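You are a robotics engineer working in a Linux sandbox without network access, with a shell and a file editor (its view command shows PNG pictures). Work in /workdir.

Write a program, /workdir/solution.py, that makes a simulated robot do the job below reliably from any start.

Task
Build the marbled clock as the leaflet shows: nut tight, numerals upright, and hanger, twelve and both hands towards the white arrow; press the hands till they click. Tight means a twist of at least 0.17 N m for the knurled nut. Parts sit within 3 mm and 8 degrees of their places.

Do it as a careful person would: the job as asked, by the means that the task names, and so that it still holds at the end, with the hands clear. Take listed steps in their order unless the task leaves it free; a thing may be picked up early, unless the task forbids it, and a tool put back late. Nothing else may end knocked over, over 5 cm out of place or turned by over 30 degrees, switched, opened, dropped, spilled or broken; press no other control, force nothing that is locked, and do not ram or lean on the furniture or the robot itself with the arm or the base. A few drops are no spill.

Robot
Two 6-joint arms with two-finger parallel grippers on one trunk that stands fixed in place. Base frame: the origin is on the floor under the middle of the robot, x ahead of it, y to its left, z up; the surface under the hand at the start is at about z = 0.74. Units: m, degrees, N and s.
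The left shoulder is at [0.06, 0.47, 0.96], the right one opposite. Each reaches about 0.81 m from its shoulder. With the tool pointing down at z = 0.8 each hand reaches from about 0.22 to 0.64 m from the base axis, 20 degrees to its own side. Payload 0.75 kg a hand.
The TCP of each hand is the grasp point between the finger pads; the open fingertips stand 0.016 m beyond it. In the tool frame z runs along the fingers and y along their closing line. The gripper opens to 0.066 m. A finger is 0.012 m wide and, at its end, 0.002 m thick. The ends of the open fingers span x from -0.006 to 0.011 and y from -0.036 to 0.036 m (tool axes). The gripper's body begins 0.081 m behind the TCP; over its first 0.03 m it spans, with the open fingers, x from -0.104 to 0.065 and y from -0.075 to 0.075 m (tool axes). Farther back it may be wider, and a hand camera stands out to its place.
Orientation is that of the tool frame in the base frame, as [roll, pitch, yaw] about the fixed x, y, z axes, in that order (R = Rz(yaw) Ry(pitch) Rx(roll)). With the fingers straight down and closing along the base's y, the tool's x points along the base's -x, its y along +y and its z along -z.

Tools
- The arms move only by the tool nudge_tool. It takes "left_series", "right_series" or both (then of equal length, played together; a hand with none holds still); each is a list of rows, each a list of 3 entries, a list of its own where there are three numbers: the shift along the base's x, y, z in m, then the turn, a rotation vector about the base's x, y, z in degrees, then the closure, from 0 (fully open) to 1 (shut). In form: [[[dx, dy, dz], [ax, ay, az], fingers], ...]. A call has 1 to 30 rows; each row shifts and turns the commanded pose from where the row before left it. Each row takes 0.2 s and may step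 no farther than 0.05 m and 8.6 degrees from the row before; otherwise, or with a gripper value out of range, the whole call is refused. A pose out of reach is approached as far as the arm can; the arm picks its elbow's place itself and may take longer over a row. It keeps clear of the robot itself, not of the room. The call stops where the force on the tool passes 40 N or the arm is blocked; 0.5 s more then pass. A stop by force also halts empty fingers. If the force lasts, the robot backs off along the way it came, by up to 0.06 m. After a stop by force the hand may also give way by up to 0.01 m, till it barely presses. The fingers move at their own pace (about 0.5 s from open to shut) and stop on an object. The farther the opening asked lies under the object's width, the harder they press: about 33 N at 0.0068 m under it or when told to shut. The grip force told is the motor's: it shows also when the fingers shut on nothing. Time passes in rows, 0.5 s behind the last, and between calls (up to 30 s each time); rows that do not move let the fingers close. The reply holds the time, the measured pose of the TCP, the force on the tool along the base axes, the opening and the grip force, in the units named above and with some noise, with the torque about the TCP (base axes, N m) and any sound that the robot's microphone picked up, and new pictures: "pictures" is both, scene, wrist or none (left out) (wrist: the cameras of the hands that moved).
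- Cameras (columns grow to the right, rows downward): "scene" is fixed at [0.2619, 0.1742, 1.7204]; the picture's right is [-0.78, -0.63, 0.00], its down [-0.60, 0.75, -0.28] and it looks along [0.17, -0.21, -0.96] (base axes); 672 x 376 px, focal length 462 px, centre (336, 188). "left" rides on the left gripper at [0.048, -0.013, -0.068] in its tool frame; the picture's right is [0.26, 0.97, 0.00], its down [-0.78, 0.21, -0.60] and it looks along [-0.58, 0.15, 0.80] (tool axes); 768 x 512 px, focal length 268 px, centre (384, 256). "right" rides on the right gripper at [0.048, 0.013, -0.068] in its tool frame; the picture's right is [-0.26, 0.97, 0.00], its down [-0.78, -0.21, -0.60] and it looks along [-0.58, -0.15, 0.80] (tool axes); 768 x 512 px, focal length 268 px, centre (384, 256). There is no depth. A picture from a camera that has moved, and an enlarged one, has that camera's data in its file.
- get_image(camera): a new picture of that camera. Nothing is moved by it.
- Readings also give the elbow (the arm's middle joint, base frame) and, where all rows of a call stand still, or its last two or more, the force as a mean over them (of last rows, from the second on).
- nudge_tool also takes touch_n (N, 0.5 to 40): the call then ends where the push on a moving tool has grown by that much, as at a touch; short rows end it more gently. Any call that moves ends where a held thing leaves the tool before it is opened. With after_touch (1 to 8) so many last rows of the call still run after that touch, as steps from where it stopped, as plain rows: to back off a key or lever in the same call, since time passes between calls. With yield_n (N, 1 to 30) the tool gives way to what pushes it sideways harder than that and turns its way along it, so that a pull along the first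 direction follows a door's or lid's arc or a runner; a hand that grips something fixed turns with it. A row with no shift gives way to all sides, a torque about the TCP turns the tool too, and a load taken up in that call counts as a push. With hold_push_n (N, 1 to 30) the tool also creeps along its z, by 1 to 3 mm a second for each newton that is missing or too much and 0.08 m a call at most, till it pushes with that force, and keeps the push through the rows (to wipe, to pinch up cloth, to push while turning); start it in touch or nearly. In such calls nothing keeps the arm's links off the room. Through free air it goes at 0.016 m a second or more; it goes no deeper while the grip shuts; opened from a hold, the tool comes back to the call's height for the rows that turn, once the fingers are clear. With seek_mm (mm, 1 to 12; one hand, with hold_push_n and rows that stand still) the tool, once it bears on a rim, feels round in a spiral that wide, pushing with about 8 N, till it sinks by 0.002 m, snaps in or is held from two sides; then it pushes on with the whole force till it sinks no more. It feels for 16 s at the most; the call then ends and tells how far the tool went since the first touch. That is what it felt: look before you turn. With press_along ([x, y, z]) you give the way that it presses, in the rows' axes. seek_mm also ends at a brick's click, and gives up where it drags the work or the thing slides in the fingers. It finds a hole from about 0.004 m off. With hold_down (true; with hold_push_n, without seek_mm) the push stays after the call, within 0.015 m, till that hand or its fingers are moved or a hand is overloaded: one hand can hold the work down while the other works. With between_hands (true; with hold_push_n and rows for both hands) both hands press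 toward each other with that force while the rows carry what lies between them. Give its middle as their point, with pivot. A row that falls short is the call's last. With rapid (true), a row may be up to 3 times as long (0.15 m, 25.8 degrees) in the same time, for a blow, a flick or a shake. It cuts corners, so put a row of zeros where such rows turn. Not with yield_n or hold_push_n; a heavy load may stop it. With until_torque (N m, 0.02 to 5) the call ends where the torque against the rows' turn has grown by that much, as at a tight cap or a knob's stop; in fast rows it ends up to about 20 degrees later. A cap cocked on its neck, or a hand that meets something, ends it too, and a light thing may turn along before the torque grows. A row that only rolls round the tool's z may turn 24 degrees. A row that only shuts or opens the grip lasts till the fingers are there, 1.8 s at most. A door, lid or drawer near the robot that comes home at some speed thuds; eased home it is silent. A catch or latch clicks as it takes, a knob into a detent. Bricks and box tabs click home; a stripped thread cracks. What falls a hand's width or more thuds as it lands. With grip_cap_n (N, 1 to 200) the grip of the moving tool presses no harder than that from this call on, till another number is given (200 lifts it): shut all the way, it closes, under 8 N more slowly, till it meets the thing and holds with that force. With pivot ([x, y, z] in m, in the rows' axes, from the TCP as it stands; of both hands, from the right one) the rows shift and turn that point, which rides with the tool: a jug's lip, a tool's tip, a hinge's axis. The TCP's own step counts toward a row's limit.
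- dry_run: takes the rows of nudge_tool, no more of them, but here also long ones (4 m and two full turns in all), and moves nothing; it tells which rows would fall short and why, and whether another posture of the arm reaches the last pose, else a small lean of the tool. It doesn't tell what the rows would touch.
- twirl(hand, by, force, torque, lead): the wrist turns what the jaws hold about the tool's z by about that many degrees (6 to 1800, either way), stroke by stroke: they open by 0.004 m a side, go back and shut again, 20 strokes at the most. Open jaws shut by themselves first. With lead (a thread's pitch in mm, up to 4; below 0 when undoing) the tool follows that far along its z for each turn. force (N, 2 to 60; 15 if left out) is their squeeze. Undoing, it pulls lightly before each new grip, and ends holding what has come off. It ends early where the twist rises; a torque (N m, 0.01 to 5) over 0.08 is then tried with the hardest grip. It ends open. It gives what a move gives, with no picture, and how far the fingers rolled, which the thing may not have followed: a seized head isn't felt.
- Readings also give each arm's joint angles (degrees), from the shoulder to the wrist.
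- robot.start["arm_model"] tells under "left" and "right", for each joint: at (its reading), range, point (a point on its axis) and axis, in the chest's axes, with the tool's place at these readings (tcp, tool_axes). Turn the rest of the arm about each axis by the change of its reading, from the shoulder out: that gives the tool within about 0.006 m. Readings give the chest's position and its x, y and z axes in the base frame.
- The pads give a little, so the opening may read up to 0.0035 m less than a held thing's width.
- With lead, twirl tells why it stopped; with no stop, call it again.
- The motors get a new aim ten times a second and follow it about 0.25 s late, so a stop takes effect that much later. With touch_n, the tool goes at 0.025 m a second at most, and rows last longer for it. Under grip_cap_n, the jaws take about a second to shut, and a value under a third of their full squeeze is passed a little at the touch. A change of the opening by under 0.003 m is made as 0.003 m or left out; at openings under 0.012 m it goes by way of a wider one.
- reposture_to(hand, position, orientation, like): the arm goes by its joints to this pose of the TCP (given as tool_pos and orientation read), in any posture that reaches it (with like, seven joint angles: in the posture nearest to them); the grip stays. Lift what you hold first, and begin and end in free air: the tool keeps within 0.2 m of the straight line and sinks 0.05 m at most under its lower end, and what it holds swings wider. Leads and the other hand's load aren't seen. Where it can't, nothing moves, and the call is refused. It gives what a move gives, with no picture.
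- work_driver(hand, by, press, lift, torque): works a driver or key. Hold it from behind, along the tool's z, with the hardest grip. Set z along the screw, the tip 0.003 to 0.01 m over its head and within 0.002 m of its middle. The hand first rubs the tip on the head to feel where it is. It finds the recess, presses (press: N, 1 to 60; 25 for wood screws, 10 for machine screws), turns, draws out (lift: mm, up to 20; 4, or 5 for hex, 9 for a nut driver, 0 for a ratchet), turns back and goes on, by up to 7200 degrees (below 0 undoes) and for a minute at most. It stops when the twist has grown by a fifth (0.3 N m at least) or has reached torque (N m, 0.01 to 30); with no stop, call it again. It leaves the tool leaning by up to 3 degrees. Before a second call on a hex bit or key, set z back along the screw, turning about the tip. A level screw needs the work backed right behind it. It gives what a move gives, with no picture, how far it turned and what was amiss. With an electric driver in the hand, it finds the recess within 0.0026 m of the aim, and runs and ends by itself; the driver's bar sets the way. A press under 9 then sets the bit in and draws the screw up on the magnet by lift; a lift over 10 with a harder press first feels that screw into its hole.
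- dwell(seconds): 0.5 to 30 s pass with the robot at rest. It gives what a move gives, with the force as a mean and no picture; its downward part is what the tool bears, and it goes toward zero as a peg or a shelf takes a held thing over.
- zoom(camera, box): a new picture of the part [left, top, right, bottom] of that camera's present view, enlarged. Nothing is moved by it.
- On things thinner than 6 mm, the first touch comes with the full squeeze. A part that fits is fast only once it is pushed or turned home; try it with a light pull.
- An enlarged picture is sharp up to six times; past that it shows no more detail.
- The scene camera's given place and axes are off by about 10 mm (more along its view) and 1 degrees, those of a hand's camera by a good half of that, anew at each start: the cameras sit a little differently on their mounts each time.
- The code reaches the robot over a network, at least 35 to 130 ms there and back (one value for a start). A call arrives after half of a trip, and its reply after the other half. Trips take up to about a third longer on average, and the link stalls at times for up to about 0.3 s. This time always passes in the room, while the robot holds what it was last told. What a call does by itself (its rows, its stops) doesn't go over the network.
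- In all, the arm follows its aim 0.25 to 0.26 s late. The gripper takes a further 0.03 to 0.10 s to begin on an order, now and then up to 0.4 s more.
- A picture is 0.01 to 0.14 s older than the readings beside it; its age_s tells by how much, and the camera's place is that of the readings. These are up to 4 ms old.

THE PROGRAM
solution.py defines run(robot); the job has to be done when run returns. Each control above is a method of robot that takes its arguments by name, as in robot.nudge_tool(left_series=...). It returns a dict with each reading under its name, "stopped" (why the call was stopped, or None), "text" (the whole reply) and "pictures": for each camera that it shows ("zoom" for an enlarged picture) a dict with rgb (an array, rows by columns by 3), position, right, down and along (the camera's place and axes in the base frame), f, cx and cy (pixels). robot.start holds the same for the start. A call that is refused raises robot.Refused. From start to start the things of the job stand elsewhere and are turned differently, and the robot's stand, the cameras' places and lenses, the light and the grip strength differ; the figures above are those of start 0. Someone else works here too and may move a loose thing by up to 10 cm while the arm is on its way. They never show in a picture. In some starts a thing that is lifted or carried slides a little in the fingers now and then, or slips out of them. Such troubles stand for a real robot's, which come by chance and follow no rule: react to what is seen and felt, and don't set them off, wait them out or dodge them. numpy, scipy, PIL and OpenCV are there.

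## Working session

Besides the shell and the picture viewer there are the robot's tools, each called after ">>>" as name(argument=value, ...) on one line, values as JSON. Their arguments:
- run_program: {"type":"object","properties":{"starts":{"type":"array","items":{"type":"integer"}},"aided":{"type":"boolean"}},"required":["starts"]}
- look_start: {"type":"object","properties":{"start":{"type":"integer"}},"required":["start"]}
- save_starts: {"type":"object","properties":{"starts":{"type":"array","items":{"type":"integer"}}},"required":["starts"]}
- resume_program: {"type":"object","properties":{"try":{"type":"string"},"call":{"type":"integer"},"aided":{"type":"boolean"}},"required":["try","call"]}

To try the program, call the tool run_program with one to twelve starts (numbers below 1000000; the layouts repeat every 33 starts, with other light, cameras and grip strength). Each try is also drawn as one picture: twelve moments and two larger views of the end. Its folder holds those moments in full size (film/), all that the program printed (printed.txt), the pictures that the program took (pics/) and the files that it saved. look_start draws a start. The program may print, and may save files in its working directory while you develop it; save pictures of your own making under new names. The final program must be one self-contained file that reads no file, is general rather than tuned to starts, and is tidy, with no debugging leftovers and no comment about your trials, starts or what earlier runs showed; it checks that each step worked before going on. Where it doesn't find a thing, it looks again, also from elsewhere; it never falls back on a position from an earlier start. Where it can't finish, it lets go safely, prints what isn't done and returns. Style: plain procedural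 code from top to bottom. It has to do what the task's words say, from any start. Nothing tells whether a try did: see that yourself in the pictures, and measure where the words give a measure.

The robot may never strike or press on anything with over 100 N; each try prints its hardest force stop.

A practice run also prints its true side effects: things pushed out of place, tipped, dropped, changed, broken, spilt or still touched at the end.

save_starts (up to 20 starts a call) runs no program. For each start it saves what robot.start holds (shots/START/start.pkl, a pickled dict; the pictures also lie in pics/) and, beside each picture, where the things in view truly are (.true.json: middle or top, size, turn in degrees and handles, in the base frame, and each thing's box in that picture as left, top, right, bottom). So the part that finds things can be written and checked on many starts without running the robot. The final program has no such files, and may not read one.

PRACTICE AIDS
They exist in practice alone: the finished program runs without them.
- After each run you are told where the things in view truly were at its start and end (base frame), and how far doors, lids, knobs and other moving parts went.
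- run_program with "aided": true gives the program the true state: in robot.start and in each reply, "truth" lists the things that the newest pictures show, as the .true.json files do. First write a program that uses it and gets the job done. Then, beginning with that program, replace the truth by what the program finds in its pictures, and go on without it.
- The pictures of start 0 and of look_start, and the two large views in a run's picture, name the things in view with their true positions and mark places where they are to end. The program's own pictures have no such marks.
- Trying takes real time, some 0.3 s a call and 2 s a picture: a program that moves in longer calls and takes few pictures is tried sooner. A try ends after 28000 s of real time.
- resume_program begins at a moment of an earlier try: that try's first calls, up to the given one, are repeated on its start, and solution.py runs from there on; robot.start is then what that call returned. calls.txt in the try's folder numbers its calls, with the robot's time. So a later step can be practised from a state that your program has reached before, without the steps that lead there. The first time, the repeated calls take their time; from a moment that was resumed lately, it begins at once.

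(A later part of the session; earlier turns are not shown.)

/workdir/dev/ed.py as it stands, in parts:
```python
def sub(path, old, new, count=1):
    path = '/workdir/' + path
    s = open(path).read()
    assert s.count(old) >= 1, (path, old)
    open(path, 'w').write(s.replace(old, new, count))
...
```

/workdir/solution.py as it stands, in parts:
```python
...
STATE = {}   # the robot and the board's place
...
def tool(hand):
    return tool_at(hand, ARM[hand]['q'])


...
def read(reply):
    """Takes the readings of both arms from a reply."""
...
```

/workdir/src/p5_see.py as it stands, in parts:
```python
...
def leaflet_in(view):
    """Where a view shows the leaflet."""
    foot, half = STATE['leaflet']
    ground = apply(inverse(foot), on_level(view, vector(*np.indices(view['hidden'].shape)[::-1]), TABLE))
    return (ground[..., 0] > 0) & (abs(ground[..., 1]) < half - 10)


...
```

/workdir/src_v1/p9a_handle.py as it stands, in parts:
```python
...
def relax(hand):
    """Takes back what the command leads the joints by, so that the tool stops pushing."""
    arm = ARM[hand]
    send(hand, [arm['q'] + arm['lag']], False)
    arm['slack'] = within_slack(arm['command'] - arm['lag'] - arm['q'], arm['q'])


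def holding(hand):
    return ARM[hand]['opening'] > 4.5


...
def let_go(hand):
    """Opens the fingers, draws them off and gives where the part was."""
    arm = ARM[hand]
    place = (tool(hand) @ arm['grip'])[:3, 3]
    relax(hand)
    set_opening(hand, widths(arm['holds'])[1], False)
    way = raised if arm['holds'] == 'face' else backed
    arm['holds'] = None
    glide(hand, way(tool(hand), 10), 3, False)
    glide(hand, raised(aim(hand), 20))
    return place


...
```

```bash
cd /workdir; python3 - <<'E'
exec(open('dev/ed.py').read())
sub('src/p9a_handle.py','''    place = (tool(hand) @ arm['grip'])[:3, 3]
    relax(hand)
''','''    place = (tool(hand) @ arm['grip'])[:3, 3]
    if not holding(hand):
        print('A part has slipped from the fingers:', arm['holds'])
    relax(hand)
''')
sub('src/p5_see.py','''    """Where a view shows the leaflet."""
    foot, half = STATE['leaflet']''','''    """Where a view shows the leaflet itself, without the margin that the arms keep from its ends."""
    foot, half = STATE['leaflet']''')
E
./final.sh; diff final_v1.txt solution.py; md5sum solution.py; cp solution.py final_v2.txt; python3 -m pyflakes solution.py 2>/dev/null | head
```

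```text
unused top-level: []
undefined top z
undefined top xs
undefined top ys
undefined top x
undefined top y
undefined top i
undefined top p
undefined top a
undefined top name
key never indexed: _series; key never indexed: black; key never indexed: brass; key never indexed: green; key never indexed: hanger; key never indexed: hour; key never indexed: left; key never indexed: minute; key never indexed: nine; key never indexed: orange; key never indexed: peg; key never indexed: plate; key never indexed: pointer; key never indexed: red; key never indexed: ring; key never indexed: six; key never indexed: three; key never indexed: twelve; key never indexed: washer; key never indexed: wood; key never indexed: yellow; 
2291 lines
1032a1033,1039
> def leaflet_in(view):
>     """Where a view shows the leaflet itself, without the margin that the arms keep from its ends."""
>     foot, half = STATE['leaflet']
>     ground = apply(inverse(foot), on_level(view, vector(*np.indices(view['hidden'].shape)[::-1]), TABLE))
>     return (ground[..., 0] > 0) & (abs(ground[..., 1]) < half - 10)
> 
> 
1039a1047
>         unknown |= leaflet_in(view)
1340,1341c1348,1354
<     depth = cv2.distanceTransform(mask.astype(np.uint8), cv2.DIST_L2, 3)
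<     labels, _ = ndimage.label(~grown(~grown(mask, 2), 2) if part['kind'] == 'pointer' else depth > 1.2)
---
>     patches = mask.astype(np.uint8)
>     depth = cv2.distanceTransform(patches, cv2.DIST_L2, 3)
>     if part['kind'] == 'pointer':   # a hand may lie across the arrow
>         paint(patches, project(view, ARROW))
>         labels = ndimage.label(~grown(~grown(patches, 2), 2))[0] * mask
>     else:
>         labels = ndimage.label(depth > 1.2)[0]
1343,1347c1356,1357
<     for k, box in enumerate(ndimage.find_objects(labels)):
<         rows, columns = np.nonzero(labels[box] == k + 1)
<         rows, columns = rows + box[0].start, columns + box[1].start
<         if depth[rows, columns].max() < 3:
<             continue
---
>     for label in np.unique(labels[depth >= 3]):
>         rows, columns = np.nonzero(labels == label)
1760a1771,1772
>     if not holding(hand):
>         print('A part has slipped from the fingers:', arm['holds'])
faf34047d907253f3eec3ca0f99f743e  solution.py
```

>>> run_program(starts=[1024,1025,1026,1027,1028,1029,1030,1031,1032,1056,1064,1033])

```text
start 1024: the program ran to its end; ended at 1452 s after 1099 calls; force stops 0; side effects: none; picture: runs/054_start1024/film.png
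truly, at the start (base frame, m): clock hanger middle [0.555, 0.065, 0.761], turned -90.0 degrees; rubber washer middle [0.555, 0.0, 0.761], turned 90.0 degrees; marbled clock face middle [0.45, 0.405, 0.786], turned -65.0 degrees; numeral twelve peg middle [0.546, 0.241, 0.76], turned 57.0 degrees; numeral three peg middle [0.551, 0.182, 0.76], turned 40.0 degrees; numeral six peg middle [0.511, -0.062, 0.76], turned -152.0 degrees; numeral nine peg middle [0.297, -0.019, 0.76], turned 50.0 degrees; knurled nut middle [0.622, 0.078, 0.752], turned -68.0 degrees; hour hand middle [0.408, -0.068, 0.756], turned 34.0 degrees; minute hand middle [0.49, 0.289, 0.757], turned 143.0 degrees; clock movement middle [0.45, 0.2, 0.78], turned -90.0 degrees; green lesson board middle [0.45, 0.2, 0.761], turned -90.0 degrees; folded paint shirt middle [0.43, -0.235, 0.771], turned -89.0 degrees; folded paint shirt middle [0.44, -0.23, 0.75], turned -91.0 degrees; thin pin middle [0.336, 0.585, 0.774], turned 90.0 degrees; thick pin middle [0.374, 0.586, 0.774], turned 90.0 degrees
truly, at the end (base frame, m): marbled clock face middle [0.45, 0.2, 0.778], turned -91.0 degrees; numeral twelve peg middle [0.512, 0.199, 0.783], turned -91.0 degrees; numeral three peg middle [0.449, 0.138, 0.783], turned -91.0 degrees; numeral six peg middle [0.389, 0.201, 0.783], turned -91.0 degrees; numeral nine peg middle [0.451, 0.261, 0.783], turned -91.0 degrees; knurled nut middle [0.45, 0.2, 0.786], turned -63.0 degrees; hour hand middle [0.462, 0.2, 0.797], turned -90.0 degrees; minute hand middle [0.471, 0.2, 0.808], turned -90.0 degrees; thin pin middle [0.336, 0.585, 0.774], turned 90.0 degrees; thick pin middle [0.374, 0.586, 0.774], turned 90.0 degrees; thick pin middle [0.415, 0.586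, 0.774], turned 90.0 degrees; thin pin middle [0.416, 0.625, 0.774], turned 90.0 degrees; thin pin middle [0.455, 0.626, 0.774], turned 90.0 degrees; guide peg middle [0.374, 0.625, 0.765], turned 90.0 degrees; pin block middle [0.395, 0.605, 0.753], turned -90.0 degrees; clamp knob middle [0.535, 0.605, 0.749], turned 90.0 degrees
A part has slipped from the fingers: face
The clock is built.

start 1025: the program ran to its end; ended at 1376 s after 986 calls; force stops 0; side effects: none; picture: runs/054_start1025/film.png
truly, at the start (base frame, m): clock hanger middle [0.555, -0.085, 0.761], turned -90.0 degrees; rubber washer middle [0.555, -0.15, 0.761], turned 90.0 degrees; marbled clock face middle [0.45, 0.255, 0.786], turned -65.0 degrees; numeral twelve peg middle [0.422, 0.133, 0.76], turned 144.0 degrees; numeral three peg middle [0.444, -0.028, 0.76], turned -34.0 degrees; numeral six peg middle [0.541, -0.233, 0.76], turned 112.0 degrees; numeral nine peg middle [0.365, -0.117, 0.76], turned -4.0 degrees; knurled nut middle [0.324, -0.054, 0.756], turned 29.0 degrees; hour hand middle [0.427, -0.194, 0.756], turned -24.0 degrees; minute hand middle [0.63, -0.163, 0.745], turned -8.0 degrees; clock movement middle [0.45, 0.05, 0.78], turned -90.0 degrees; green lesson board middle [0.45, 0.05, 0.761], turned -90.0 degrees; folded paint shirt middle [0.43, -0.385, 0.771], turned -89.0 degrees; folded paint shirt middle [0.44, -0.38, 0.75], turned -91.0 degrees; thin pin middle [0.336, 0.435, 0.774], turned 90.0 degrees
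truly, at the end (base frame, m): marbled clock face middle [0.451, 0.049, 0.778], turned -89.0 degrees; numeral twelve peg middle [0.513, 0.05, 0.783], turned -89.0 degrees; numeral three peg middle [0.451, -0.013, 0.783], turned -89.0 degrees; numeral six peg middle [0.389, 0.049, 0.783], turned -90.0 degrees; numeral nine peg middle [0.45, 0.111, 0.783], turned -89.0 degrees; knurled nut middle [0.45, 0.049, 0.786], turned 23.0 degrees; hour hand middle [0.462, 0.049, 0.797], turned -90.0 degrees; minute hand middle [0.471, 0.048, 0.808], turned -91.0 degrees; thin pin middle [0.455, 0.476, 0.774], turned 90.0 degrees; thick pin middle [0.335, 0.474, 0.774], turned 90.0 degrees; thin pin middle [0.336, 0.435, 0.774], turned 90.0 degrees; thick pin middle [0.374, 0.436, 0.774], turned 90.0 degrees; thick pin middle [0.415, 0.436, 0.774], turned 90.0 degrees; guide peg middle [0.374, 0.475, 0.765], turned 90.0 degrees; pin block middle [0.395, 0.455, 0.753], turned -90.0 degrees; folded paint shirt middle [0.43, -0.385, 0.771], turned -89.0 degrees
The clock is built.

start 1026: the program ran to its end; ended at 1373 s after 1006 calls; force stops 0; side effects: none; picture: runs/054_start1026/film.png
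truly, at the start (base frame, m): clock hanger middle [0.555, -0.085, 0.761], turned -90.0 degrees; rubber washer middle [0.555, -0.15, 0.761], turned 90.0 degrees; marbled clock face middle [0.45, 0.255, 0.786], turned -65.0 degrees; numeral twelve peg middle [0.563, 0.052, 0.76], turned 19.0 degrees; numeral three peg middle [0.564, 0.126, 0.76], turned 31.0 degrees; numeral six peg middle [0.594, -0.026, 0.76], turned -48.0 degrees; numeral nine peg middle [0.502, -0.158, 0.76], turned 88.0 degrees; knurled nut middle [0.363, 0.023, 0.756], turned 11.0 degrees; hour hand middle [0.305, -0.003, 0.756], turned 176.0 degrees; minute hand middle [0.308, 0.08, 0.757], turned -129.0 degrees; clock movement middle [0.45, 0.05, 0.78], turned -90.0 degrees; green lesson board middle [0.45, 0.05, 0.761], turned -90.0 degrees; thin pin middle [0.336, 0.435, 0.774], turned 90.0 degrees; thick pin middle [0.374, 0.436, 0.774], turned 90.0 degrees; thick pin middle [0.415, 0.436, 0.774], turned 90.0 degrees; folded paint shirt middle [0.43, -0.385, 0.771], turned -89.0 degrees
truly, at the end (base frame, m): marbled clock face middle [0.451, 0.05, 0.778], turned -90.0 degrees; numeral twelve peg middle [0.513, 0.049, 0.783], turned -90.0 degrees; numeral three peg middle [0.45, -0.012, 0.783], turned -90.0 degrees; numeral six peg middle [0.389, 0.05, 0.783], turned -90.0 degrees; numeral nine peg middle [0.451, 0.111, 0.783], turned -90.0 degrees; knurled nut middle [0.45, 0.05, 0.786], turned -115.0 degrees; hour hand middle [0.462, 0.05, 0.797], turned -90.0 degrees; minute hand middle [0.471, 0.049, 0.808], turned -91.0 degrees; thin pin middle [0.455, 0.476, 0.774], turned 90.0 degrees; thin pin middle [0.336, 0.435, 0.774], turned 90.0 degrees; thick pin middle [0.374,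 0.436, 0.774], turned 90.0 degrees; thick pin middle [0.415, 0.436, 0.774], turned 90.0 degrees; pin block middle [0.395, 0.455, 0.753], turned -90.0 degrees; folded paint shirt middle [0.43, -0.385, 0.771], turned -89.0 degrees; folded paint shirt middle [0.44, -0.38, 0.75], turned -91.0 degrees; clamp knob middle [0.535, 0.455, 0.749], turned 90.0 degrees
The clock is built.

start 1027: the program ran to its end; ended at 1311 s after 921 calls; force stops 0; side effects: none; picture: runs/054_start1027/film.png
truly, at the start (base frame, m): clock hanger middle [0.505, -0.035, 0.761], turned -90.0 degrees; rubber washer middle [0.505, -0.1, 0.761], turned 90.0 degrees; marbled clock face middle [0.4, 0.305, 0.786], turned -65.0 degrees; numeral twelve peg middle [0.471, 0.192, 0.76], turned 140.0 degrees; numeral three peg middle [0.573, -0.192, 0.748], turned 73.0 degrees; numeral six peg middle [0.305, 0.103, 0.76], turned -120.0 degrees; numeral nine peg middle [0.554, 0.067, 0.76], turned -74.0 degrees; knurled nut middle [0.31, -0.164, 0.756], turned -160.0 degrees; hour hand middle [0.575, -0.041, 0.744], turned -157.0 degrees; minute hand middle [0.27, 0.201, 0.757], turned 20.0 degrees; clock movement middle [0.4, 0.1, 0.78], turned -90.0 degrees; green lesson board middle [0.4, 0.1, 0.761], turned -90.0 degrees; folded paint shirt middle [0.38, -0.335, 0.771], turned -89.0 degrees; folded paint shirt middle [0.39, -0.331, 0.75], turned -91.0 degrees; thin pin middle [0.286, 0.485, 0.774], turned 90.0 degrees; thick pin middle [0.324, 0.485, 0.774], turned 90.0 degrees
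truly, at the end (base frame, m): marbled clock face middle [0.401, 0.099, 0.778], turned -90.0 degrees; numeral twelve peg middle [0.462, 0.098, 0.783], turned -90.0 degrees; numeral three peg middle [0.4, 0.037, 0.783], turned -90.0 degrees; numeral six peg middle [0.339, 0.099, 0.783], turned -90.0 degrees; numeral nine peg middle [0.401, 0.161, 0.783], turned -90.0 degrees; knurled nut middle [0.4, 0.099, 0.786], turned -97.0 degrees; hour hand middle [0.412, 0.099, 0.797], turned -90.0 degrees; minute hand middle [0.421, 0.1, 0.808], turned -90.0 degrees; thin pin middle [0.366, 0.525, 0.774], turned 90.0 degrees; thin pin middle [0.405, 0.526, 0.774], turned 90.0 degrees; thick pin middle [0.365, 0.486, 0.774], turned 90.0 degrees; thick pin middle [0.324, 0.485, 0.774], turned 90.0 degrees; thin pin middle [0.286, 0.485, 0.774], turned 90.0 degrees; pin block middle [0.345, 0.505, 0.753], turned -90.0 degrees; clamp knob middle [0.485, 0.505, 0.749], turned 90.0 degrees; folded paint shirt middle [0.38, -0.335, 0.771], turned -89.0 degrees
The clock is built.

start 1028: the program ran to its end; ended at 1465 s after 999 calls; force stops 0; side effects: none; picture: runs/054_start1028/film.png
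truly, at the start (base frame, m): clock hanger middle [0.555, -0.085, 0.761], turned -90.0 degrees; rubber washer middle [0.555, -0.15, 0.761], turned 90.0 degrees; marbled clock face middle [0.45, 0.255, 0.786], turned -65.0 degrees; numeral twelve peg middle [0.36, 0.132, 0.76], turned -2.0 degrees; numeral three peg middle [0.671, -0.21, 0.748], turned -166.0 degrees; numeral six peg middle [0.303, -0.034, 0.76], turned -146.0 degrees; numeral nine peg middle [0.497, -0.097, 0.76], turned -60.0 degrees; knurled nut middle [0.527, -0.233, 0.756], turned 119.0 degrees; hour hand middle [0.526, 0.039, 0.756], turned -21.0 degrees; minute hand middle [0.48, 0.118, 0.757], turned -100.0 degrees; clock movement middle [0.45, 0.05, 0.78], turned -90.0 degrees; green lesson board middle [0.45, 0.05, 0.761], turned -90.0 degrees; thin pin middle [0.336, 0.435, 0.774], turned 90.0 degrees; thick pin middle [0.374, 0.436, 0.774], turned 90.0 degrees; folded paint shirt middle [0.43, -0.385, 0.771], turned -89.0 degrees; thick pin middle [0.415, 0.436, 0.774], turned 90.0 degrees
truly, at the end (base frame, m): marbled clock face middle [0.451, 0.049, 0.778], turned -89.0 degrees; numeral twelve peg middle [0.513, 0.05, 0.783], turned -89.0 degrees; numeral three peg middle [0.452, -0.013, 0.783], turned -88.0 degrees; numeral six peg middle [0.389, 0.048, 0.783], turned -89.0 degrees; numeral nine peg middle [0.449, 0.111, 0.783], turned -90.0 degrees; knurled nut middle [0.45, 0.05, 0.786], turned -144.0 degrees; hour hand middle [0.462, 0.05, 0.797], turned -90.0 degrees; minute hand middle [0.471, 0.05, 0.808], turned -89.0 degrees; thin pin middle [0.416, 0.475, 0.774], turned 90.0 degrees; thin pin middle [0.455, 0.476, 0.774], turned 90.0 degrees; thick pin middle [0.335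, 0.474, 0.774], turned 90.0 degrees; thin pin middle [0.336, 0.435, 0.774], turned 90.0 degrees; thick pin middle [0.374, 0.436, 0.774], turned 90.0 degrees; thick pin middle [0.415, 0.436, 0.774], turned 90.0 degrees; guide peg middle [0.374, 0.475, 0.765], turned 90.0 degrees; pin block middle [0.395, 0.455, 0.753], turned -90.0 degrees
The clock is built.

start 1029: the program ran to its end; ended at 1494 s after 1162 calls; force stops 0; side effects: none; picture: runs/054_start1029/film.png
truly, at the start (base frame, m): clock hanger middle [0.555, -0.085, 0.761], turned -90.0 degrees; rubber washer middle [0.555, -0.15, 0.761], turned 90.0 degrees; marbled clock face middle [0.45, 0.255, 0.786], turned -65.0 degrees; numeral twelve peg middle [0.368, 0.064, 0.76], turned -75.0 degrees; numeral three peg middle [0.312, 0.169, 0.76], turned -139.0 degrees; numeral six peg middle [0.577, 0.041, 0.76], turned 154.0 degrees; numeral nine peg middle [0.335, -0.043, 0.76], turned -83.0 degrees; knurled nut middle [0.387, -0.133, 0.756], turned 135.0 degrees; hour hand middle [0.617, 0.119, 0.747], turned -91.0 degrees; minute hand middle [0.421, -0.052, 0.757], turned 99.0 degrees; clock movement middle [0.45, 0.05, 0.78], turned -90.0 degrees; thick pin middle [0.415, 0.436, 0.774], turned 90.0 degrees; thick pin middle [0.374, 0.435, 0.774], turned 90.0 degrees; thin pin middle [0.336, 0.435, 0.774], turned 90.0 degrees; green lesson board middle [0.45, 0.05, 0.761], turned -90.0 degrees; thin pin middle [0.416, 0.475, 0.774], turned 90.0 degrees
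truly, at the end (base frame, m): marbled clock face middle [0.45, 0.049, 0.778], turned -94.0 degrees; numeral twelve peg middle [0.511, 0.045, 0.783], turned -94.0 degrees; numeral three peg middle [0.446, -0.012, 0.783], turned -94.0 degrees; numeral six peg middle [0.388, 0.054, 0.783], turned -94.0 degrees; numeral nine peg middle [0.454, 0.111, 0.783], turned -94.0 degrees; knurled nut middle [0.45, 0.049, 0.786], turned 142.0 degrees; hour hand middle [0.462, 0.049, 0.797], turned -91.0 degrees; minute hand middle [0.471, 0.049, 0.808], turned -91.0 degrees; thin pin middle [0.455, 0.476, 0.774], turned 90.0 degrees; thick pin middle [0.335, 0.474, 0.774], turned 90.0 degrees; thin pin middle [0.336, 0.435, 0.774], turned 90.0 degrees; thick pin middle [0.374, 0.435, 0.774], turned 90.0 degrees; thick pin middle [0.415, 0.436, 0.774], turned 90.0 degrees; pin block middle [0.395, 0.455, 0.753], turned -90.0 degrees; folded paint shirt middle [0.43, -0.385, 0.771], turned -89.0 degrees; folded paint shirt middle [0.44, -0.381, 0.75], turned -91.0 degrees
The clock is built.

start 1030: the program ran to its end; ended at 1445 s after 1071 calls; force stops 0; side effects: none; picture: runs/054_start1030/film.png
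truly, at the start (base frame, m): clock hanger middle [0.555, -0.135, 0.761], turned -90.0 degrees; rubber washer middle [0.555, -0.2, 0.761], turned 90.0 degrees; marbled clock face middle [0.45, 0.205, 0.786], turned -65.0 degrees; numeral twelve peg middle [0.327, -0.268, 0.76], turned -71.0 degrees; numeral three peg middle [0.385, 0.021, 0.76], turned -5.0 degrees; numeral six peg middle [0.52, -0.048, 0.76], turned -19.0 degrees; numeral nine peg middle [0.44, 0.099, 0.76], turned -62.0 degrees; knurled nut middle [0.559, 0.042, 0.756], turned -52.0 degrees; hour hand middle [0.341, 0.104, 0.756], turned 65.0 degrees; minute hand middle [0.626, -0.21, 0.746], turned -92.0 degrees; thin pin middle [0.336, 0.385, 0.774], turned 90.0 degrees; thick pin middle [0.374, 0.385, 0.774], turned 90.0 degrees; clock movement middle [0.45, 0.0, 0.78], turned -90.0 degrees; thick pin middle [0.415, 0.386, 0.774], turned 90.0 degrees; green lesson board middle [0.45, 0.0, 0.761], turned -90.0 degrees; thick pin middle [0.335, 0.424, 0.774], turned 90.0 degrees
truly, at the end (base frame, m): marbled clock face middle [0.45, 0.0, 0.778], turned -90.0 degrees; numeral twelve peg middle [0.512, 0.0, 0.783], turned -90.0 degrees; numeral three peg middle [0.45, -0.062, 0.783], turned -90.0 degrees; numeral six peg middle [0.388, 0.0, 0.783], turned -90.0 degrees; numeral nine peg middle [0.45, 0.061, 0.783], turned -90.0 degrees; knurled nut middle [0.45, 0.0, 0.786], turned -77.0 degrees; hour hand middle [0.462, 0.0, 0.797], turned -89.0 degrees; minute hand middle [0.471, 0.0, 0.808], turned -90.0 degrees; thin pin middle [0.416, 0.425, 0.774], turned 90.0 degrees; thin pin middle [0.455, 0.426, 0.774], turned 90.0 degrees; thick pin middle [0.335, 0.424, 0.774], turned 90.0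 degrees; thin pin middle [0.336, 0.385, 0.774], turned 90.0 degrees; thick pin middle [0.374, 0.385, 0.774], turned 90.0 degrees; thick pin middle [0.415, 0.386, 0.774], turned 90.0 degrees; folded paint shirt middle [0.43, -0.435, 0.771], turned -89.0 degrees; pin block middle [0.395, 0.405, 0.753], turned -90.0 degrees
The clock is built.

start 1031: the program ran to its end; ended at 1192 s after 907 calls; force stops 0; side effects: none; picture: runs/054_start1031/film.png
truly, at the start (base frame, m): clock hanger middle [0.505, 0.015, 0.761], turned -90.0 degrees; rubber washer middle [0.505, -0.05, 0.761], turned 90.0 degrees; marbled clock face middle [0.4, 0.355, 0.786], turned -65.0 degrees; numeral twelve peg middle [0.268, 0.144, 0.76], turned 139.0 degrees; numeral three peg middle [0.32, 0.124, 0.76], turned 9.0 degrees; numeral six peg middle [0.492, 0.145, 0.76], turned 146.0 degrees; numeral nine peg middle [0.396, 0.227, 0.76], turned -108.0 degrees; knurled nut middle [0.308, -0.06, 0.756], turned 17.0 degrees; hour hand middle [0.29, 0.295, 0.756], turned -23.0 degrees; minute hand middle [0.56, -0.001, 0.757], turned 179.0 degrees; thick pin middle [0.365, 0.536, 0.774], turned 90.0 degrees; thick pin middle [0.324, 0.535, 0.774], turned 90.0 degrees; thin pin middle [0.405, 0.576, 0.774], turned 90.0 degrees; thin pin middle [0.366, 0.575, 0.774], turned 90.0 degrees; guide peg middle [0.324, 0.575, 0.765], turned 90.0 degrees; pin block middle [0.345, 0.555, 0.753], turned -90.0 degrees
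truly, at the end (base frame, m): marbled clock face middle [0.401, 0.149, 0.778], turned -89.0 degrees; numeral twelve peg middle [0.463, 0.15, 0.783], turned -89.0 degrees; numeral three peg middle [0.402, 0.087, 0.783], turned -89.0 degrees; numeral six peg middle [0.339, 0.148, 0.783], turned -89.0 degrees; numeral nine peg middle [0.401, 0.211, 0.783], turned -89.0 degrees; knurled nut middle [0.401, 0.149, 0.786], turned 24.0 degrees; hour hand middle [0.413, 0.149, 0.797], turned -90.0 degrees; minute hand middle [0.422, 0.15, 0.808], turned -88.0 degrees; thick pin middle [0.365, 0.536, 0.774], turned 90.0 degrees; thick pin middle [0.324, 0.535, 0.774], turned 90.0 degrees; guide peg middle [0.324, 0.575, 0.765], turned 90.0 degrees; pin block middle [0.345, 0.555, 0.753], turned -90.0 degrees; clamp knob middle [0.485, 0.555, 0.749], turned 90.0 degrees; folded paint shirt middle [0.38, -0.285, 0.771], turned -89.0 degrees; folded paint shirt middle [0.39, -0.281, 0.75], turned -91.0 degrees; comb bar middle [0.475, 0.83, 0.826], turned -90.0 degrees
The clock is built.

start 1032: the program ran to its end; ended at 1336 s after 988 calls; force stops 0; side effects: none; picture: runs/054_start1032/film.png
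truly, at the start (base frame, m): clock hanger middle [0.555, -0.085, 0.761], turned -90.0 degrees; rubber washer middle [0.555, -0.15, 0.761], turned 90.0 degrees; marbled clock face middle [0.45, 0.255, 0.786], turned -65.0 degrees; numeral twelve peg middle [0.536, 0.159, 0.76], turned 123.0 degrees; numeral three peg middle [0.649, 0.069, 0.748], turned 177.0 degrees; numeral six peg middle [0.397, -0.086, 0.76], turned 81.0 degrees; numeral nine peg middle [0.3, -0.189, 0.76], turned -57.0 degrees; knurled nut middle [0.616, -0.032, 0.752], turned -33.0 degrees; hour hand middle [0.31, -0.003, 0.756], turned 92.0 degrees; minute hand middle [0.543, 0.017, 0.757], turned -133.0 degrees; clock movement middle [0.45, 0.05, 0.78], turned -90.0 degrees; green lesson board middle [0.45, 0.05, 0.761], turned -90.0 degrees; thin pin middle [0.336, 0.435, 0.774], turned 90.0 degrees; thick pin middle [0.374, 0.435, 0.774], turned 90.0 degrees; thick pin middle [0.415, 0.436, 0.774], turned 90.0 degrees; folded paint shirt middle [0.43, -0.385, 0.771], turned -89.0 degrees
truly, at the end (base frame, m): marbled clock face middle [0.45, 0.048, 0.778], turned -91.0 degrees; numeral twelve peg middle [0.512, 0.047, 0.783], turned -91.0 degrees; numeral three peg middle [0.449, -0.014, 0.783], turned -91.0 degrees; numeral six peg middle [0.389, 0.049, 0.783], turned -92.0 degrees; numeral nine peg middle [0.451, 0.11, 0.783], turned -91.0 degrees; knurled nut middle [0.45, 0.049, 0.786], turned 144.0 degrees; hour hand middle [0.462, 0.049, 0.797], turned -90.0 degrees; minute hand middle [0.471, 0.049, 0.808], turned -90.0 degrees; thin pin middle [0.416, 0.475, 0.774], turned 90.0 degrees; thin pin middle [0.455, 0.476, 0.774], turned 90.0 degrees; thick pin middle [0.335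, 0.474, 0.774], turned 90.0 degrees; thin pin middle [0.336, 0.435, 0.774], turned 90.0 degrees; thick pin middle [0.374, 0.435, 0.774], turned 90.0 degrees; thick pin middle [0.415, 0.436, 0.774], turned 90.0 degrees; guide peg middle [0.374, 0.475, 0.765], turned 90.0 degrees; pin block middle [0.395, 0.455, 0.753], turned -90.0 degrees
The clock is built.

start 1056: the program ran to its end; ended at 1322 s after 969 calls; force stops 0; side effects: none; picture: runs/054_start1056/film.png
truly, at the start (base frame, m): clock hanger middle [0.555, -0.185, 0.761], turned -90.0 degrees; rubber washer middle [0.555, -0.25, 0.761], turned 90.0 degrees; marbled clock face middle [0.45, 0.155, 0.786], turned -65.0 degrees; numeral twelve peg middle [0.531, -0.129, 0.76], turned 15.0 degrees; numeral three peg middle [0.606, -0.08, 0.76], turned -137.0 degrees; numeral six peg middle [0.366, -0.193, 0.76], turned 20.0 degrees; numeral nine peg middle [0.356, -0.129, 0.76], turned 64.0 degrees; knurled nut middle [0.454, -0.15, 0.756], turned -58.0 degrees; hour hand middle [0.307, -0.202, 0.756], turned -98.0 degrees; minute hand middle [0.543, -0.045, 0.757], turned 10.0 degrees; clock movement middle [0.45, -0.05, 0.78], turned -90.0 degrees; green lesson board middle [0.45, -0.05, 0.761], turned -90.0 degrees; thin pin middle [0.336, 0.335, 0.774], turned 90.0 degrees; thick pin middle [0.374, 0.335, 0.774], turned 90.0 degrees; thick pin middle [0.415, 0.336, 0.774], turned 90.0 degrees; thick pin middle [0.335, 0.374, 0.774], turned 90.0 degrees
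truly, at the end (base frame, m): marbled clock face middle [0.45, -0.05, 0.778], turned -91.0 degrees; numeral twelve peg middle [0.512, -0.051, 0.783], turned -91.0 degrees; numeral three peg middle [0.448, -0.112, 0.783], turned -91.0 degrees; numeral six peg middle [0.388, -0.049, 0.783], turned -92.0 degrees; numeral nine peg middle [0.451, 0.012, 0.783], turned -92.0 degrees; knurled nut middle [0.45, -0.05, 0.786], turned -145.0 degrees; hour hand middle [0.462, -0.05, 0.797], turned -91.0 degrees; minute hand middle [0.471, -0.051, 0.808], turned -92.0 degrees; folded paint shirt middle [0.43, -0.485, 0.771], turned -89.0 degrees; thin pin middle [0.416, 0.375, 0.774], turned 90.0 degrees; thin pin middle [0.455, 0.376, 0.774], turned 90.0 degrees; thick pin middle [0.335, 0.374, 0.774], turned 90.0 degrees; folded paint shirt middle [0.44, -0.481, 0.75], turned -91.0 degrees; guide peg middle [0.374, 0.375, 0.765], turned 90.0 degrees; thin pin middle [0.336, 0.335, 0.774], turned 90.0 degrees; thick pin middle [0.374, 0.335, 0.774], turned 90.0 degrees
The clock is built.

start 1064: the program ran to its end; ended at 2576 s after 1765 calls; force stops 0; side effects: none; picture: runs/054_start1064/film.png
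truly, at the start (base frame, m): clock hanger middle [0.505, 0.015, 0.761], turned -90.0 degrees; rubber washer middle [0.505, -0.05, 0.761], turned 90.0 degrees; marbled clock face middle [0.4, 0.355, 0.786], turned -65.0 degrees; numeral twelve peg middle [0.268, 0.144, 0.76], turned 139.0 degrees; numeral three peg middle [0.32, 0.124, 0.76], turned 9.0 degrees; numeral six peg middle [0.492, 0.145, 0.76], turned 146.0 degrees; numeral nine peg middle [0.396, 0.227, 0.76], turned -107.0 degrees; knurled nut middle [0.308, -0.06, 0.756], turned 17.0 degrees; hour hand middle [0.29, 0.295, 0.756], turned -23.0 degrees; minute hand middle [0.56, -0.001, 0.757], turned 179.0 degrees; clock movement middle [0.4, 0.15, 0.78], turned -90.0 degrees; thin pin middle [0.286, 0.535, 0.774], turned 90.0 degrees; thick pin middle [0.324, 0.536, 0.774], turned 90.0 degrees; green lesson board middle [0.4, 0.15, 0.761], turned -90.0 degrees; thick pin middle [0.365, 0.536, 0.774], turned 90.0 degrees; thin pin middle [0.366, 0.575, 0.774], turned 90.0 degrees
truly, at the end (base frame, m): marbled clock face middle [0.4, 0.151, 0.778], turned -90.0 degrees; numeral twelve peg middle [0.461, 0.151, 0.783], turned -91.0 degrees; numeral three peg middle [0.399, 0.089, 0.783], turned -90.0 degrees; numeral six peg middle [0.337, 0.151, 0.783], turned -91.0 degrees; numeral nine peg middle [0.4, 0.213, 0.783], turned -92.0 degrees; knurled nut middle [0.4, 0.15, 0.786], turned 23.0 degrees; hour hand middle [0.412, 0.15, 0.797], turned -91.0 degrees; minute hand middle [0.584, -0.013, 0.745], turned -28.0 degrees; thick pin middle [0.365, 0.536, 0.774], turned 90.0 degrees; thin pin middle [0.366, 0.575, 0.774], turned 90.0 degrees; thin pin middle [0.405, 0.576, 0.774], turned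 90.0 degrees; thick pin middle [0.324, 0.536, 0.774], turned 90.0 degrees; thin pin middle [0.286, 0.535, 0.774], turned 90.0 degrees; thick pin middle [0.284, 0.574, 0.774], turned 90.0 degrees; guide peg middle [0.324, 0.575, 0.765], turned 90.0 degrees; pin block middle [0.345, 0.555, 0.753], turned -90.0 degrees
A part has slipped from the fingers: minute
A part has slipped from the fingers: minute
Not done: minute hand pressed on.

start 1033: the program ran to its end; ended at 1410 s after 1013 calls; force stops 0; side effects: none; picture: runs/054_start1033/film.png
truly, at the start (base frame, m): clock hanger middle [0.505, -0.135, 0.761], turned -90.0 degrees; rubber washer middle [0.505, -0.2, 0.761], turned 90.0 degrees; marbled clock face middle [0.4, 0.205, 0.786], turned -65.0 degrees; numeral twelve peg middle [0.327, -0.274, 0.76], turned 44.0 degrees; numeral three peg middle [0.457, 0.006, 0.76], turned -19.0 degrees; numeral six peg middle [0.557, -0.283, 0.76], turned -56.0 degrees; numeral nine peg middle [0.287, -0.085, 0.76], turned 29.0 degrees; knurled nut middle [0.494, -0.054, 0.756], turned -100.0 degrees; hour hand middle [0.545, -0.038, 0.756], turned 179.0 degrees; minute hand middle [0.366, -0.091, 0.757], turned -106.0 degrees; clock movement middle [0.4, 0.0, 0.78], turned -90.0 degrees; green lesson board middle [0.4, 0.0, 0.761], turned -90.0 degrees; thin pin middle [0.286, 0.385, 0.774], turned 90.0 degrees; thick pin middle [0.324, 0.385, 0.774], turned 90.0 degrees; thick pin middle [0.365, 0.386, 0.774], turned 90.0 degrees; thick pin middle [0.285, 0.424, 0.774], turned 90.0 degrees
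truly, at the end (base frame, m): marbled clock face middle [0.399, -0.001, 0.778], turned -91.0 degrees; numeral twelve peg middle [0.46, -0.003, 0.783], turned -91.0 degrees; numeral three peg middle [0.397, -0.063, 0.783], turned -91.0 degrees; numeral six peg middle [0.337, 0.0, 0.783], turned -93.0 degrees; numeral nine peg middle [0.4, 0.06, 0.783], turned -92.0 degrees; knurled nut middle [0.399, -0.001, 0.786], turned -54.0 degrees; hour hand middle [0.411, -0.001, 0.797], turned -89.0 degrees; minute hand middle [0.42, -0.002, 0.808], turned -92.0 degrees; thin pin middle [0.405, 0.426, 0.774], turned 90.0 degrees; folded paint shirt middle [0.38, -0.435, 0.771], turned -89.0 degrees; thick pin middle [0.365, 0.386, 0.774], turned 90.0 degrees; thick pin middle [0.285, 0.424, 0.774], turned 90.0 degrees; thick pin middle [0.324, 0.385, 0.774], turned 90.0 degrees; thin pin middle [0.286, 0.385, 0.774], turned 90.0 degrees; folded paint shirt middle [0.39, -0.431, 0.75], turned -91.0 degrees; pin block middle [0.345, 0.405, 0.753], turned -90.0 degrees
The clock is built.
```

```bash
cd /workdir; cat dev/sheet.py; cat dev/near.py; ls runs/054_start1064/pics | wc -l; ls runs/054_start1064/pics | sed -n '1,6p'; ls runs/054_start1064/pics | tail -4; cat src/p8_plan.py
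```

```text
# sheet.py run first last ncols width [kind]   contact sheet of a final-build run by call number
import sys,glob,cv2,numpy as np,os
run,a,b,nc,w=sys.argv[1],*map(int,sys.argv[2:6]);kind=sys.argv[6] if len(sys.argv)>6 else ''
F=sorted(glob.glob('/workdir/runs/%s/pics/*.png'%run),key=lambda f:int(os.path.basename(f).split('_')[0]))
F=[f for f in F if not os.path.basename(f).startswith('000')]
C=[l.split() for l in open('/workdir/runs/%s/calls.txt'%run) if l.split()[-1] in('get_image','zoom')]
ims=[]
for f,c in zip(F,C):
    if a<=int(c[0])<=b and kind in c[-1]:
        im=cv2.resize(cv2.imread(f),(w,w*2//3),interpolation=cv2.INTER_AREA);t='%s %ds'%(c[0],float(c[1]))
        cv2.putText(im,t,(2,11),0,.38,(0,0,0),3,cv2.LINE_AA);cv2.putText(im,t,(2,11),0,.38,(0,255,255),1,cv2.LINE_AA);ims.append(im)
print(len(ims));ims+=[0*ims[0]]*(-len(ims)%nc)
cv2.imwrite('/workdir/pics/'+(sys.argv[7] if len(sys.argv)>7 else 'a.png'),np.vstack([np.hstack(ims[i:i+nc]) for i in range(0,len(ims),nc)]))
# near.py out ncols scale run:call:before:after ...   pictures of a final-build run about a call
import sys,glob,cv2,numpy as np,os
ims=[]
for spec in sys.argv[4:]:
    run,call,b,a=spec.split(':');call=int(call)
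    F=sorted(glob.glob('/workdir/runs/%s/pics/*.png'%run),key=lambda f:int(os.path.basename(f).split('_')[0]))
    F=[f for f in F if not os.path.basename(f).startswith('000')]
    n=[int(l.split()[0]) for l in open('/workdir/runs/%s/calls.txt'%run) if l.split()[-1] in('get_image','zoom')]
    assert len(n)==len(F),(len(n),len(F))
    k=sum(x<=call for x in n);name=dict(zip(F,n))
    for f in F[max(0,k-int(b)):k+int(a)]:
        im=cv2.resize(cv2.imread(f),(int(768*float(sys.argv[3])),int(512*float(sys.argv[3]))),interpolation=cv2.INTER_AREA)
        t=run.split('start')[1]+' '+str(name[f])
        cv2.putText(im,t,(3,14),0,.45,(0,0,0),3,cv2.LINE_AA);cv2.putText(im,t,(3,14),0,.45,(0,255,255),1,cv2.LINE_AA);ims.append(im)
nc=int(sys.argv[2]);ims+=[0*ims[0]]*(-len(ims)%nc)
cv2.imwrite('/workdir/pics/'+sys.argv[1],np.vstack([np.hstack(ims[i:i+nc]) for i in range(0,len(ims),nc)]))
1288
000_left.json
000_left.png
000_right.json
000_right.png
000_scene.json
000_scene.png
981_left.json
981_left.png
989_left.json
989_left.png


# ---------------------------------------------------------------- planning how to take and put a part

REGRASP = 6.0   # the cost of setting a part down and taking it anew
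NO_WAY = 60.0   # the cost where no way onward is known
TOPPLING = turn(1, 70)
SEAT_HEIGHT = {'hanger': 770.0, 'washer': 772.5, 'face': FACE_TOP, 'nut': 792.0, 'hour': 797.5, 'minute': 808.5}
NUT_SEATED = 786.5
BELOW_FACE = FACE_TOP - FACE_THICKNESS - 3
CREEP = 1.5   # how far the last turn of the nut takes the face and the hanger with it
LET_GO_ABOVE = {'hanger': 3.5, 'washer': 5.5}   # the fingertips reach below these thin parts


def widths(name):
    """How wide a part is where the fingers take it, and how far they open for that."""
    return (13.8, 19.2) if name == 'face' else (2 * PARTS[name]['radius'], 2 * PARTS[name]['radius'] + 11)


def grasps(name):
    """The ways of taking a part, as poses of the tool in the part's frame, and their costs."""
    part = PARTS[name]
    if name == 'face':   # by the web between a socket and the rim, with a corner of one fingertip in the socket
        socket, side, lean = (a.ravel() for a in np.meshgrid(np.arange(0, 360, 90), (90, -90), (-35, 25, 35, 45)))
        web = turn(2, socket) @ shift(73.1, 0, -3.7) @ turn(1, 4) @ turn(2, side)
        return web @ pinch((0.5, 0, 0), 0, lean) @ shift(5 * np.sign(lean), 0, 0), 2.0 * (abs(lean) != 35)
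    headings, leans = np.arange(0, 360, 10.0), np.arange(-175, 180, 10.0)
    if part['kind'] == 'pointer':   # two more leans keep the gripper off the board all through turning a hand over
        headings, leans = np.arange(0, 360, 22.5), np.r_[leans, -139, 128]
    heading, lean = (a.ravel() for a in np.meshgrid(headings, leans))
    askew, rise = abs(np.sin(np.radians(heading))), 5 * np.sin(np.radians(lean))
    lowest, cost = np.full(len(lean), min(1.2 - part['half'], -2.5)), np.zeros(len(lean))
    if part['kind'] == 'plate':
        cost[askew > 0.1] = np.inf
    if part['kind'] == 'pointer':   # its hub has eight flats; along the blade, the fingers must stay over that
        lowest[askew > 0.55] = -0.3
        cost = np.where((askew > 0.2) & (abs(lean) > 60), np.inf, 5.0 * (askew > 0.55) + 4.0 * (heading % 45 == 0))
    point = vector(rise + 0.5 * part['core'][0] * np.cos(np.radians(heading)), 0,
                   (lowest + abs(rise)) * np.where(abs(lean) < 90, 1, -1))
    possible = np.isfinite(cost)
    return (turn(2, heading) @ pinch(point, 0, lean))[possible], cost[possible]


def crooked_grasps(name, room):
    """Level pinches round a part as it happens to lie, good only for fetching it to where there is room.

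    The pads must cover the part nearly to where it is widest between them, or they would squeeze it out.
    """
    part, P = PARTS[name], WORLD[name]
    choices = np.meshgrid(np.arange(0, 360, 5.0), np.arange(-55, 56, 10.0), np.arange(-1.5, 8, 1.5), (0, 3.5, 7))
    heading, lean, up, short = (a.ravel() for a in choices)
    rise = 5 * np.sin(np.radians(lean))
    point = vector(rise - short * np.sign(lean), 0, abs(rise) - 3.3 + up)
    G = inverse(P) @ shift(*apply(P, part['core'] / 2)) @ turn(2, heading) @ pinch(point, 0, lean)
    along = abs(G[:, 0, 1]) * (part['kind'] in ('plate', 'pointer'))
    across = np.sin(2 * np.radians(slope(G[:, :3, 1]))) ** 2
    possible = np.isfinite(pair_costs(name, P[None], G, room)).any((0, 1)) & (along < 0.55)
    G, cost = G[possible], (8 * across + 8 * along ** 2 + abs(up) / 1.5 + short / 2)[possible]
    x, y, z = apply(inverse(G), np.vstack([part['bodies'][0] * [1, 1, share] for share in (1, 0.5, 0)])).T
    on_pad = (z < 15) & (x > -0.5 - 0.344 * (16 - z)) & (x < 7.4 + 0.196 * (16 - z))
    uncovered = np.ptp(y, axis=0) - np.where(on_pad, y, -99).max(0) + np.where(on_pad, y, 99).min(0)
    return G[uncovered < 2.5], (cost + 3 * uncovered)[uncovered < 2.5]


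def seats(name):
    """The poses that a part may have on the clock."""
    face = WORLD['face'] if STATE['face_on'] else shift(0, 0, FACE_TOP)
    if name in PEGS:
        return (face @ shift(*apply(turn(2, PEGS[name]), [SOCKET_RADIUS, 0, 4.5])))[None]
    heading = bearing(face[:3, 0]) / 2 + CREEP * (name in ('hanger', 'face'))
    seat = shift(*face[:2, 3], SEAT_HEIGHT[name]) @ turn(2, heading)
    if PARTS[name]['kind'] == 'ring':
        return (seat @ turn(2, np.arange(0, 360, 10.0))[:, None] @ turn(0, [0, 180])).reshape(-1, 4, 4)
    return seat[None]


def places(name):
    """The poses in which a part may be let go on the clock."""
    return raised(seats(name), LET_GO_ABOVE.get(name, 0))


def room_for(name, margins=(3, 7, 14)):
    """The heights of all but one part, widened by the margins for the fingers' ends, their roots and the gripper,
    and the heights that the fingers' ends meet lower down than the face."""
    heights = height_map([name])
    aloft = [other for other, T in WORLD.items() if T[2, 3] > FACE_TOP - 5]
    return [widened(heights, radius) for radius in margins] + [widened(height_map([name] + aloft), margins[0])]


def pair_costs(name, poses, G, room, give=0.0, shut=False):
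    """For both arms, every pose of a part and every grasp: how awkward that is; infinite if it can't be done."""
    up = poses[:, 2, :3]
    askew = abs(up @ G[:, :3, 1].T) * np.where(toppling(name, poses), 0.4, 1)[:, None]
    i, j = np.nonzero((up @ G[:, :3, 2].T < -0.3 + give / 40) & (askew < 0.17 + give / 20))
    T = poses[i] @ G[j]
    ends, roots = finger_points(*((0, 0) if shut else widths(name)))

    def gap(points, heights, low_down=None):
        X = apply(T, points)
        ground = height_under(heights, X)
        if low_down is not None:
            ground = np.where(X[..., 2] < BELOW_FACE, height_under(low_down, X), ground)
        return (X[..., 2] - ground).min(-1) + give

    least = -2.2 if PARTS[name]['half'] < 2 else 0.2   # thin parts are taken with the fingertips on the ground
    body = gap(GRIPPER, room[2])
    clear = (gap(ends, room[0], room[3]) > least) & (gap(roots, room[1]) > 3) & (body > 5)
    i, j, T, body = i[clear], j[clear], T[clear], body[clear]
    lean = 90 - slope(T[:, :3, 0])
    cost = ((lean - 20) / 30) ** 2 + (askew[i, j] / 0.12) ** 2 + 2.0 * (gap(ends, room[1]) < least) + (body < 12)
    costs = np.full((2, len(poses), len(G)), np.inf)
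    for k, hand in enumerate(SIDE):
        costs[k, i, j] = cost + effort(hand, T) if len(T) else 0
    return costs


def attitudes_on_the_way(name):
    """How a part may be set down: as it lies now, upright, on its side if it is a peg to be turned over,
    and on the point of its blade, from where it topples upright, if it is a hand to be turned over."""
    kind, tilt = PARTS[name]['kind'], slope(WORLD[name][:3, 2])
    turns = [frame(WORLD[name][:3, :3]) if tilt > 15 else np.eye(4)] + [np.eye(4)] * int(tilt > 15)
    if kind == 'ring':
        turns.append(turn(0, 180))
    if kind in ('ring', 'peg') and 15 < min(tilt, 180 - tilt) < 75:
        turns += list(turns[0] @ turn(2, [-40, -20, 20, 40]))
    if kind == 'peg' and tilt > 100:
        turns += list(turn(1, 90) @ turn(2, np.arange(0, 360, 20.0)))
    if kind == 'pointer' and tilt > 60:
        turns.append(TOPPLING)
    return np.array(turns)


def stages(name, turns, room):
    """Poses for setting a part down on the board in some attitudes, clear of the clock and of all else."""
    spots = vector(np.arange(-120, 121, 30)[:, None], np.arange(-255, 256, 30), BOARD).reshape(-1, 3)
    spots = spots[(norm(spots[:, :2]) > 125) & (height_under(widened(room[2], 14), spots) <= BOARD)]
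    spots = spots[::len(spots) // 12 + 1][:12 * (name != 'face')]
    corners = np.vstack(PARTS[name]['bodies'])
    turns = shift(0, 0, 6 * toppling(name, turns) - apply(turns, corners)[..., 2].min(-1)) @ turns
    poses = shift(*spots.T)[:, None, None] @ turn(2, np.arange(0, 360, 45.0))[:, None] @ turns
    X = apply(poses, np.vstack([corners[::3], PARTS[name]['skin']]))
    free = (height_under(room[2], X) <= BOARD) & (norm(X[..., :2]) > 95) & (abs(X[..., :2]) < [155, 295]).all(-1)
    return poses[free.all(-1)]


def toppling(name, poses):
    return (PARTS[name]['kind'] == 'pointer') & (norm(poses[..., 2, :3] - TOPPLING[2, :3]) < 1e-6)


def first_grasp(name, G, rest, room, doubt, give=0.0):
    """The least cost of taking a part and of the rest of its way, with the arm and the grasp for that."""
    if not len(G):
        return np.inf, None, None
    total = pair_costs(name, WORLD[name][None], G, room, give)[:, 0] + rest
    total += doubt * STATE['random'].random(rest.shape)
    total += [[0.7 * ARM[hand]['parked']] for hand in SIDE]
    k, j = np.unravel_index(total.argmin(), total.shape)
    note('plan', name, list(SIDE)[k], 'total', total[k, j], 'lean', 90 - slope((WORLD[name] @ G[j])[:3, 0]), 'G', untwist(G[j])[:3], G[j][:3, 1])  #DEV
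    return total[k, j], list(SIDE)[k], G[j]


def turn_known(name, poses):
    """Whether a part's turn can be seen in some poses; a numeral shows only on an upright peg."""
    return (name not in PEGS) | (slope(poses[..., :3, 2]) < 15)


def plan(name, aside, doubt):
    """Begins the cheapest way of a part to its seat, or else aside; the doubt varies the choice.

    Gives the arm (None if the part can't be taken), the grasp, whether that is a true one, the poses for
    setting the part down on the way, and what the rest of the way costs from each of them.
    """
    G, preference = grasps(name)
    room = room_for(name)
    turns = attitudes_on_the_way(name)
    S = stages(name, turns, room)
    direct = pair_costs(name, places(name), G, room).min(1)
    table = pair_costs(name, S, G, room)
    staged = np.full(direct.shape, np.inf)
    for _ in range(3):
        rest = np.minimum(staged[:, None], np.where(turn_known(name, S)[:, None], direct[:, None], np.inf))
        onward = REGRASP + (table + rest + preference).min((0, 2), initial=NO_WAY)
        onward[toppling(name, S)] = onward.min(initial=NO_WAY) + 4
        staged = (table + onward[:, None]).min(1, initial=np.inf)
    rest = preference + (np.minimum(direct, staged) if turn_known(name, WORLD[name]) and not aside else staged)
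    choices = [(*first_grasp(name, G, rest, room, doubt), True, S, onward)]
    if choices[0][0] > NO_WAY / 2 and name != 'face' and STATE['random'].random() > doubt / 6:
        choices.append((*first_grasp(name, G, rest + 10, room, doubt, give=4), True, S, onward))
        same = (norm(S[:, 2, :3] - turns[0, 2, :3]) < 1e-6) | toppling(name, S)
        S, onward, (G, preference) = S[same], onward[same], crooked_grasps(name, room)
        rest = (pair_costs(name, S[::3], G, room) + onward[::3, None]).min(1, initial=np.inf)
        choices.append((*first_grasp(name, G, rest + preference, room, doubt), False, S, onward))
    total, hand, *way = min(choices, key=lambda choice: choice[0] + 10 * doubt * STATE['random'].random())
    return hand if np.isfinite(total) else None, *way


def plan_drag(name, doubt):
    """The arm, its pose on top of a part and the way for dragging that clear of edges and nearer to the arm.

    A corner of the shut fingertips hooks into the part's hole where it can, for they slide on a smooth top.
    """
    part, P, heights = PARTS[name], WORLD[name], height_map([name])
    top = np.r_[P[:2, 3], np.vstack(bodies_at(name, P)[:1 + (name in PEGS)])[:, 2].max()]
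    corners = np.vstack(bodies_at(name, P))
    ways = np.vstack([ring(length, 0, 16) for length in (20, 45)])
    ground = height_under(heights, top + ways)
    on_the_way = height_under(heights, corners + ways[:, None, None] * np.linspace(0.4, 1, 4)[:, None, None])
    crowded = sum(height_under(widened(heights, radius), top + ways) > ground + 2 for radius in (12, 18, 24, 30))
    cost = 40 * (on_the_way > corners[:, 2].min() + 3).mean((1, 2)) + crowded + 4 * (ground < min(BOARD, top[2] - 17))
    cost += 3 * doubt * STATE['random'].random(len(ways))
    spots = np.vstack([[0, 0, 0], ring(0.6 * part['radius'], 0, 6)])
    choices = np.meshgrid(np.arange(0, 360, 10.0), (-45, -35, -25, 15, 25, 35), range(len(spots)))
    heading, lean, spot = (a.ravel() for a in choices)
    G = inverse(P) @ pinch(top + spots[spot], heading, lean) @ shift(5 * np.sign(lean), 0, 0)
    slipping = np.where(spot > 0, 12, 3 * (abs(lean) < 30)) if part['holes'] else 2 * (spot > 0)
    poses = shift(*np.vstack([[0, 0, 0], ways]).T) @ P
    roomy, tight = (pair_costs(name, poses, G, room_for(name, margins), 3.0, shut=True)
                    for margins in ((3, 7, 14), (1, 2, 4)))
    costs = np.minimum(roomy, tight + 4)
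    total = costs[:, :1] + costs[:, 1:] + cost[:, None] + slipping
    k, i, j = np.unravel_index(total.argmin(), total.shape)
    note('plan drag', name, list(SIDE)[k], total.min(), cost[i], ways[i], spot[j], heading[j], lean[j])  #DEV
    return list(SIDE)[k] if np.isfinite(total.min()) else None, G[j], ways[i]


def best_target(hand, name, poses, onward=0.0):
    """Of some poses for the held part, the one that suits its grip best, and the cost."""
    costs = pair_costs(name, poses, inverse(ARM[hand]['grip'])[None], room_for(name), 3.0)
    costs = costs[list(SIDE).index(hand), :, 0] + onward
    return (poses[costs.argmin()], costs.min()) if len(poses) else (None, np.inf)
```

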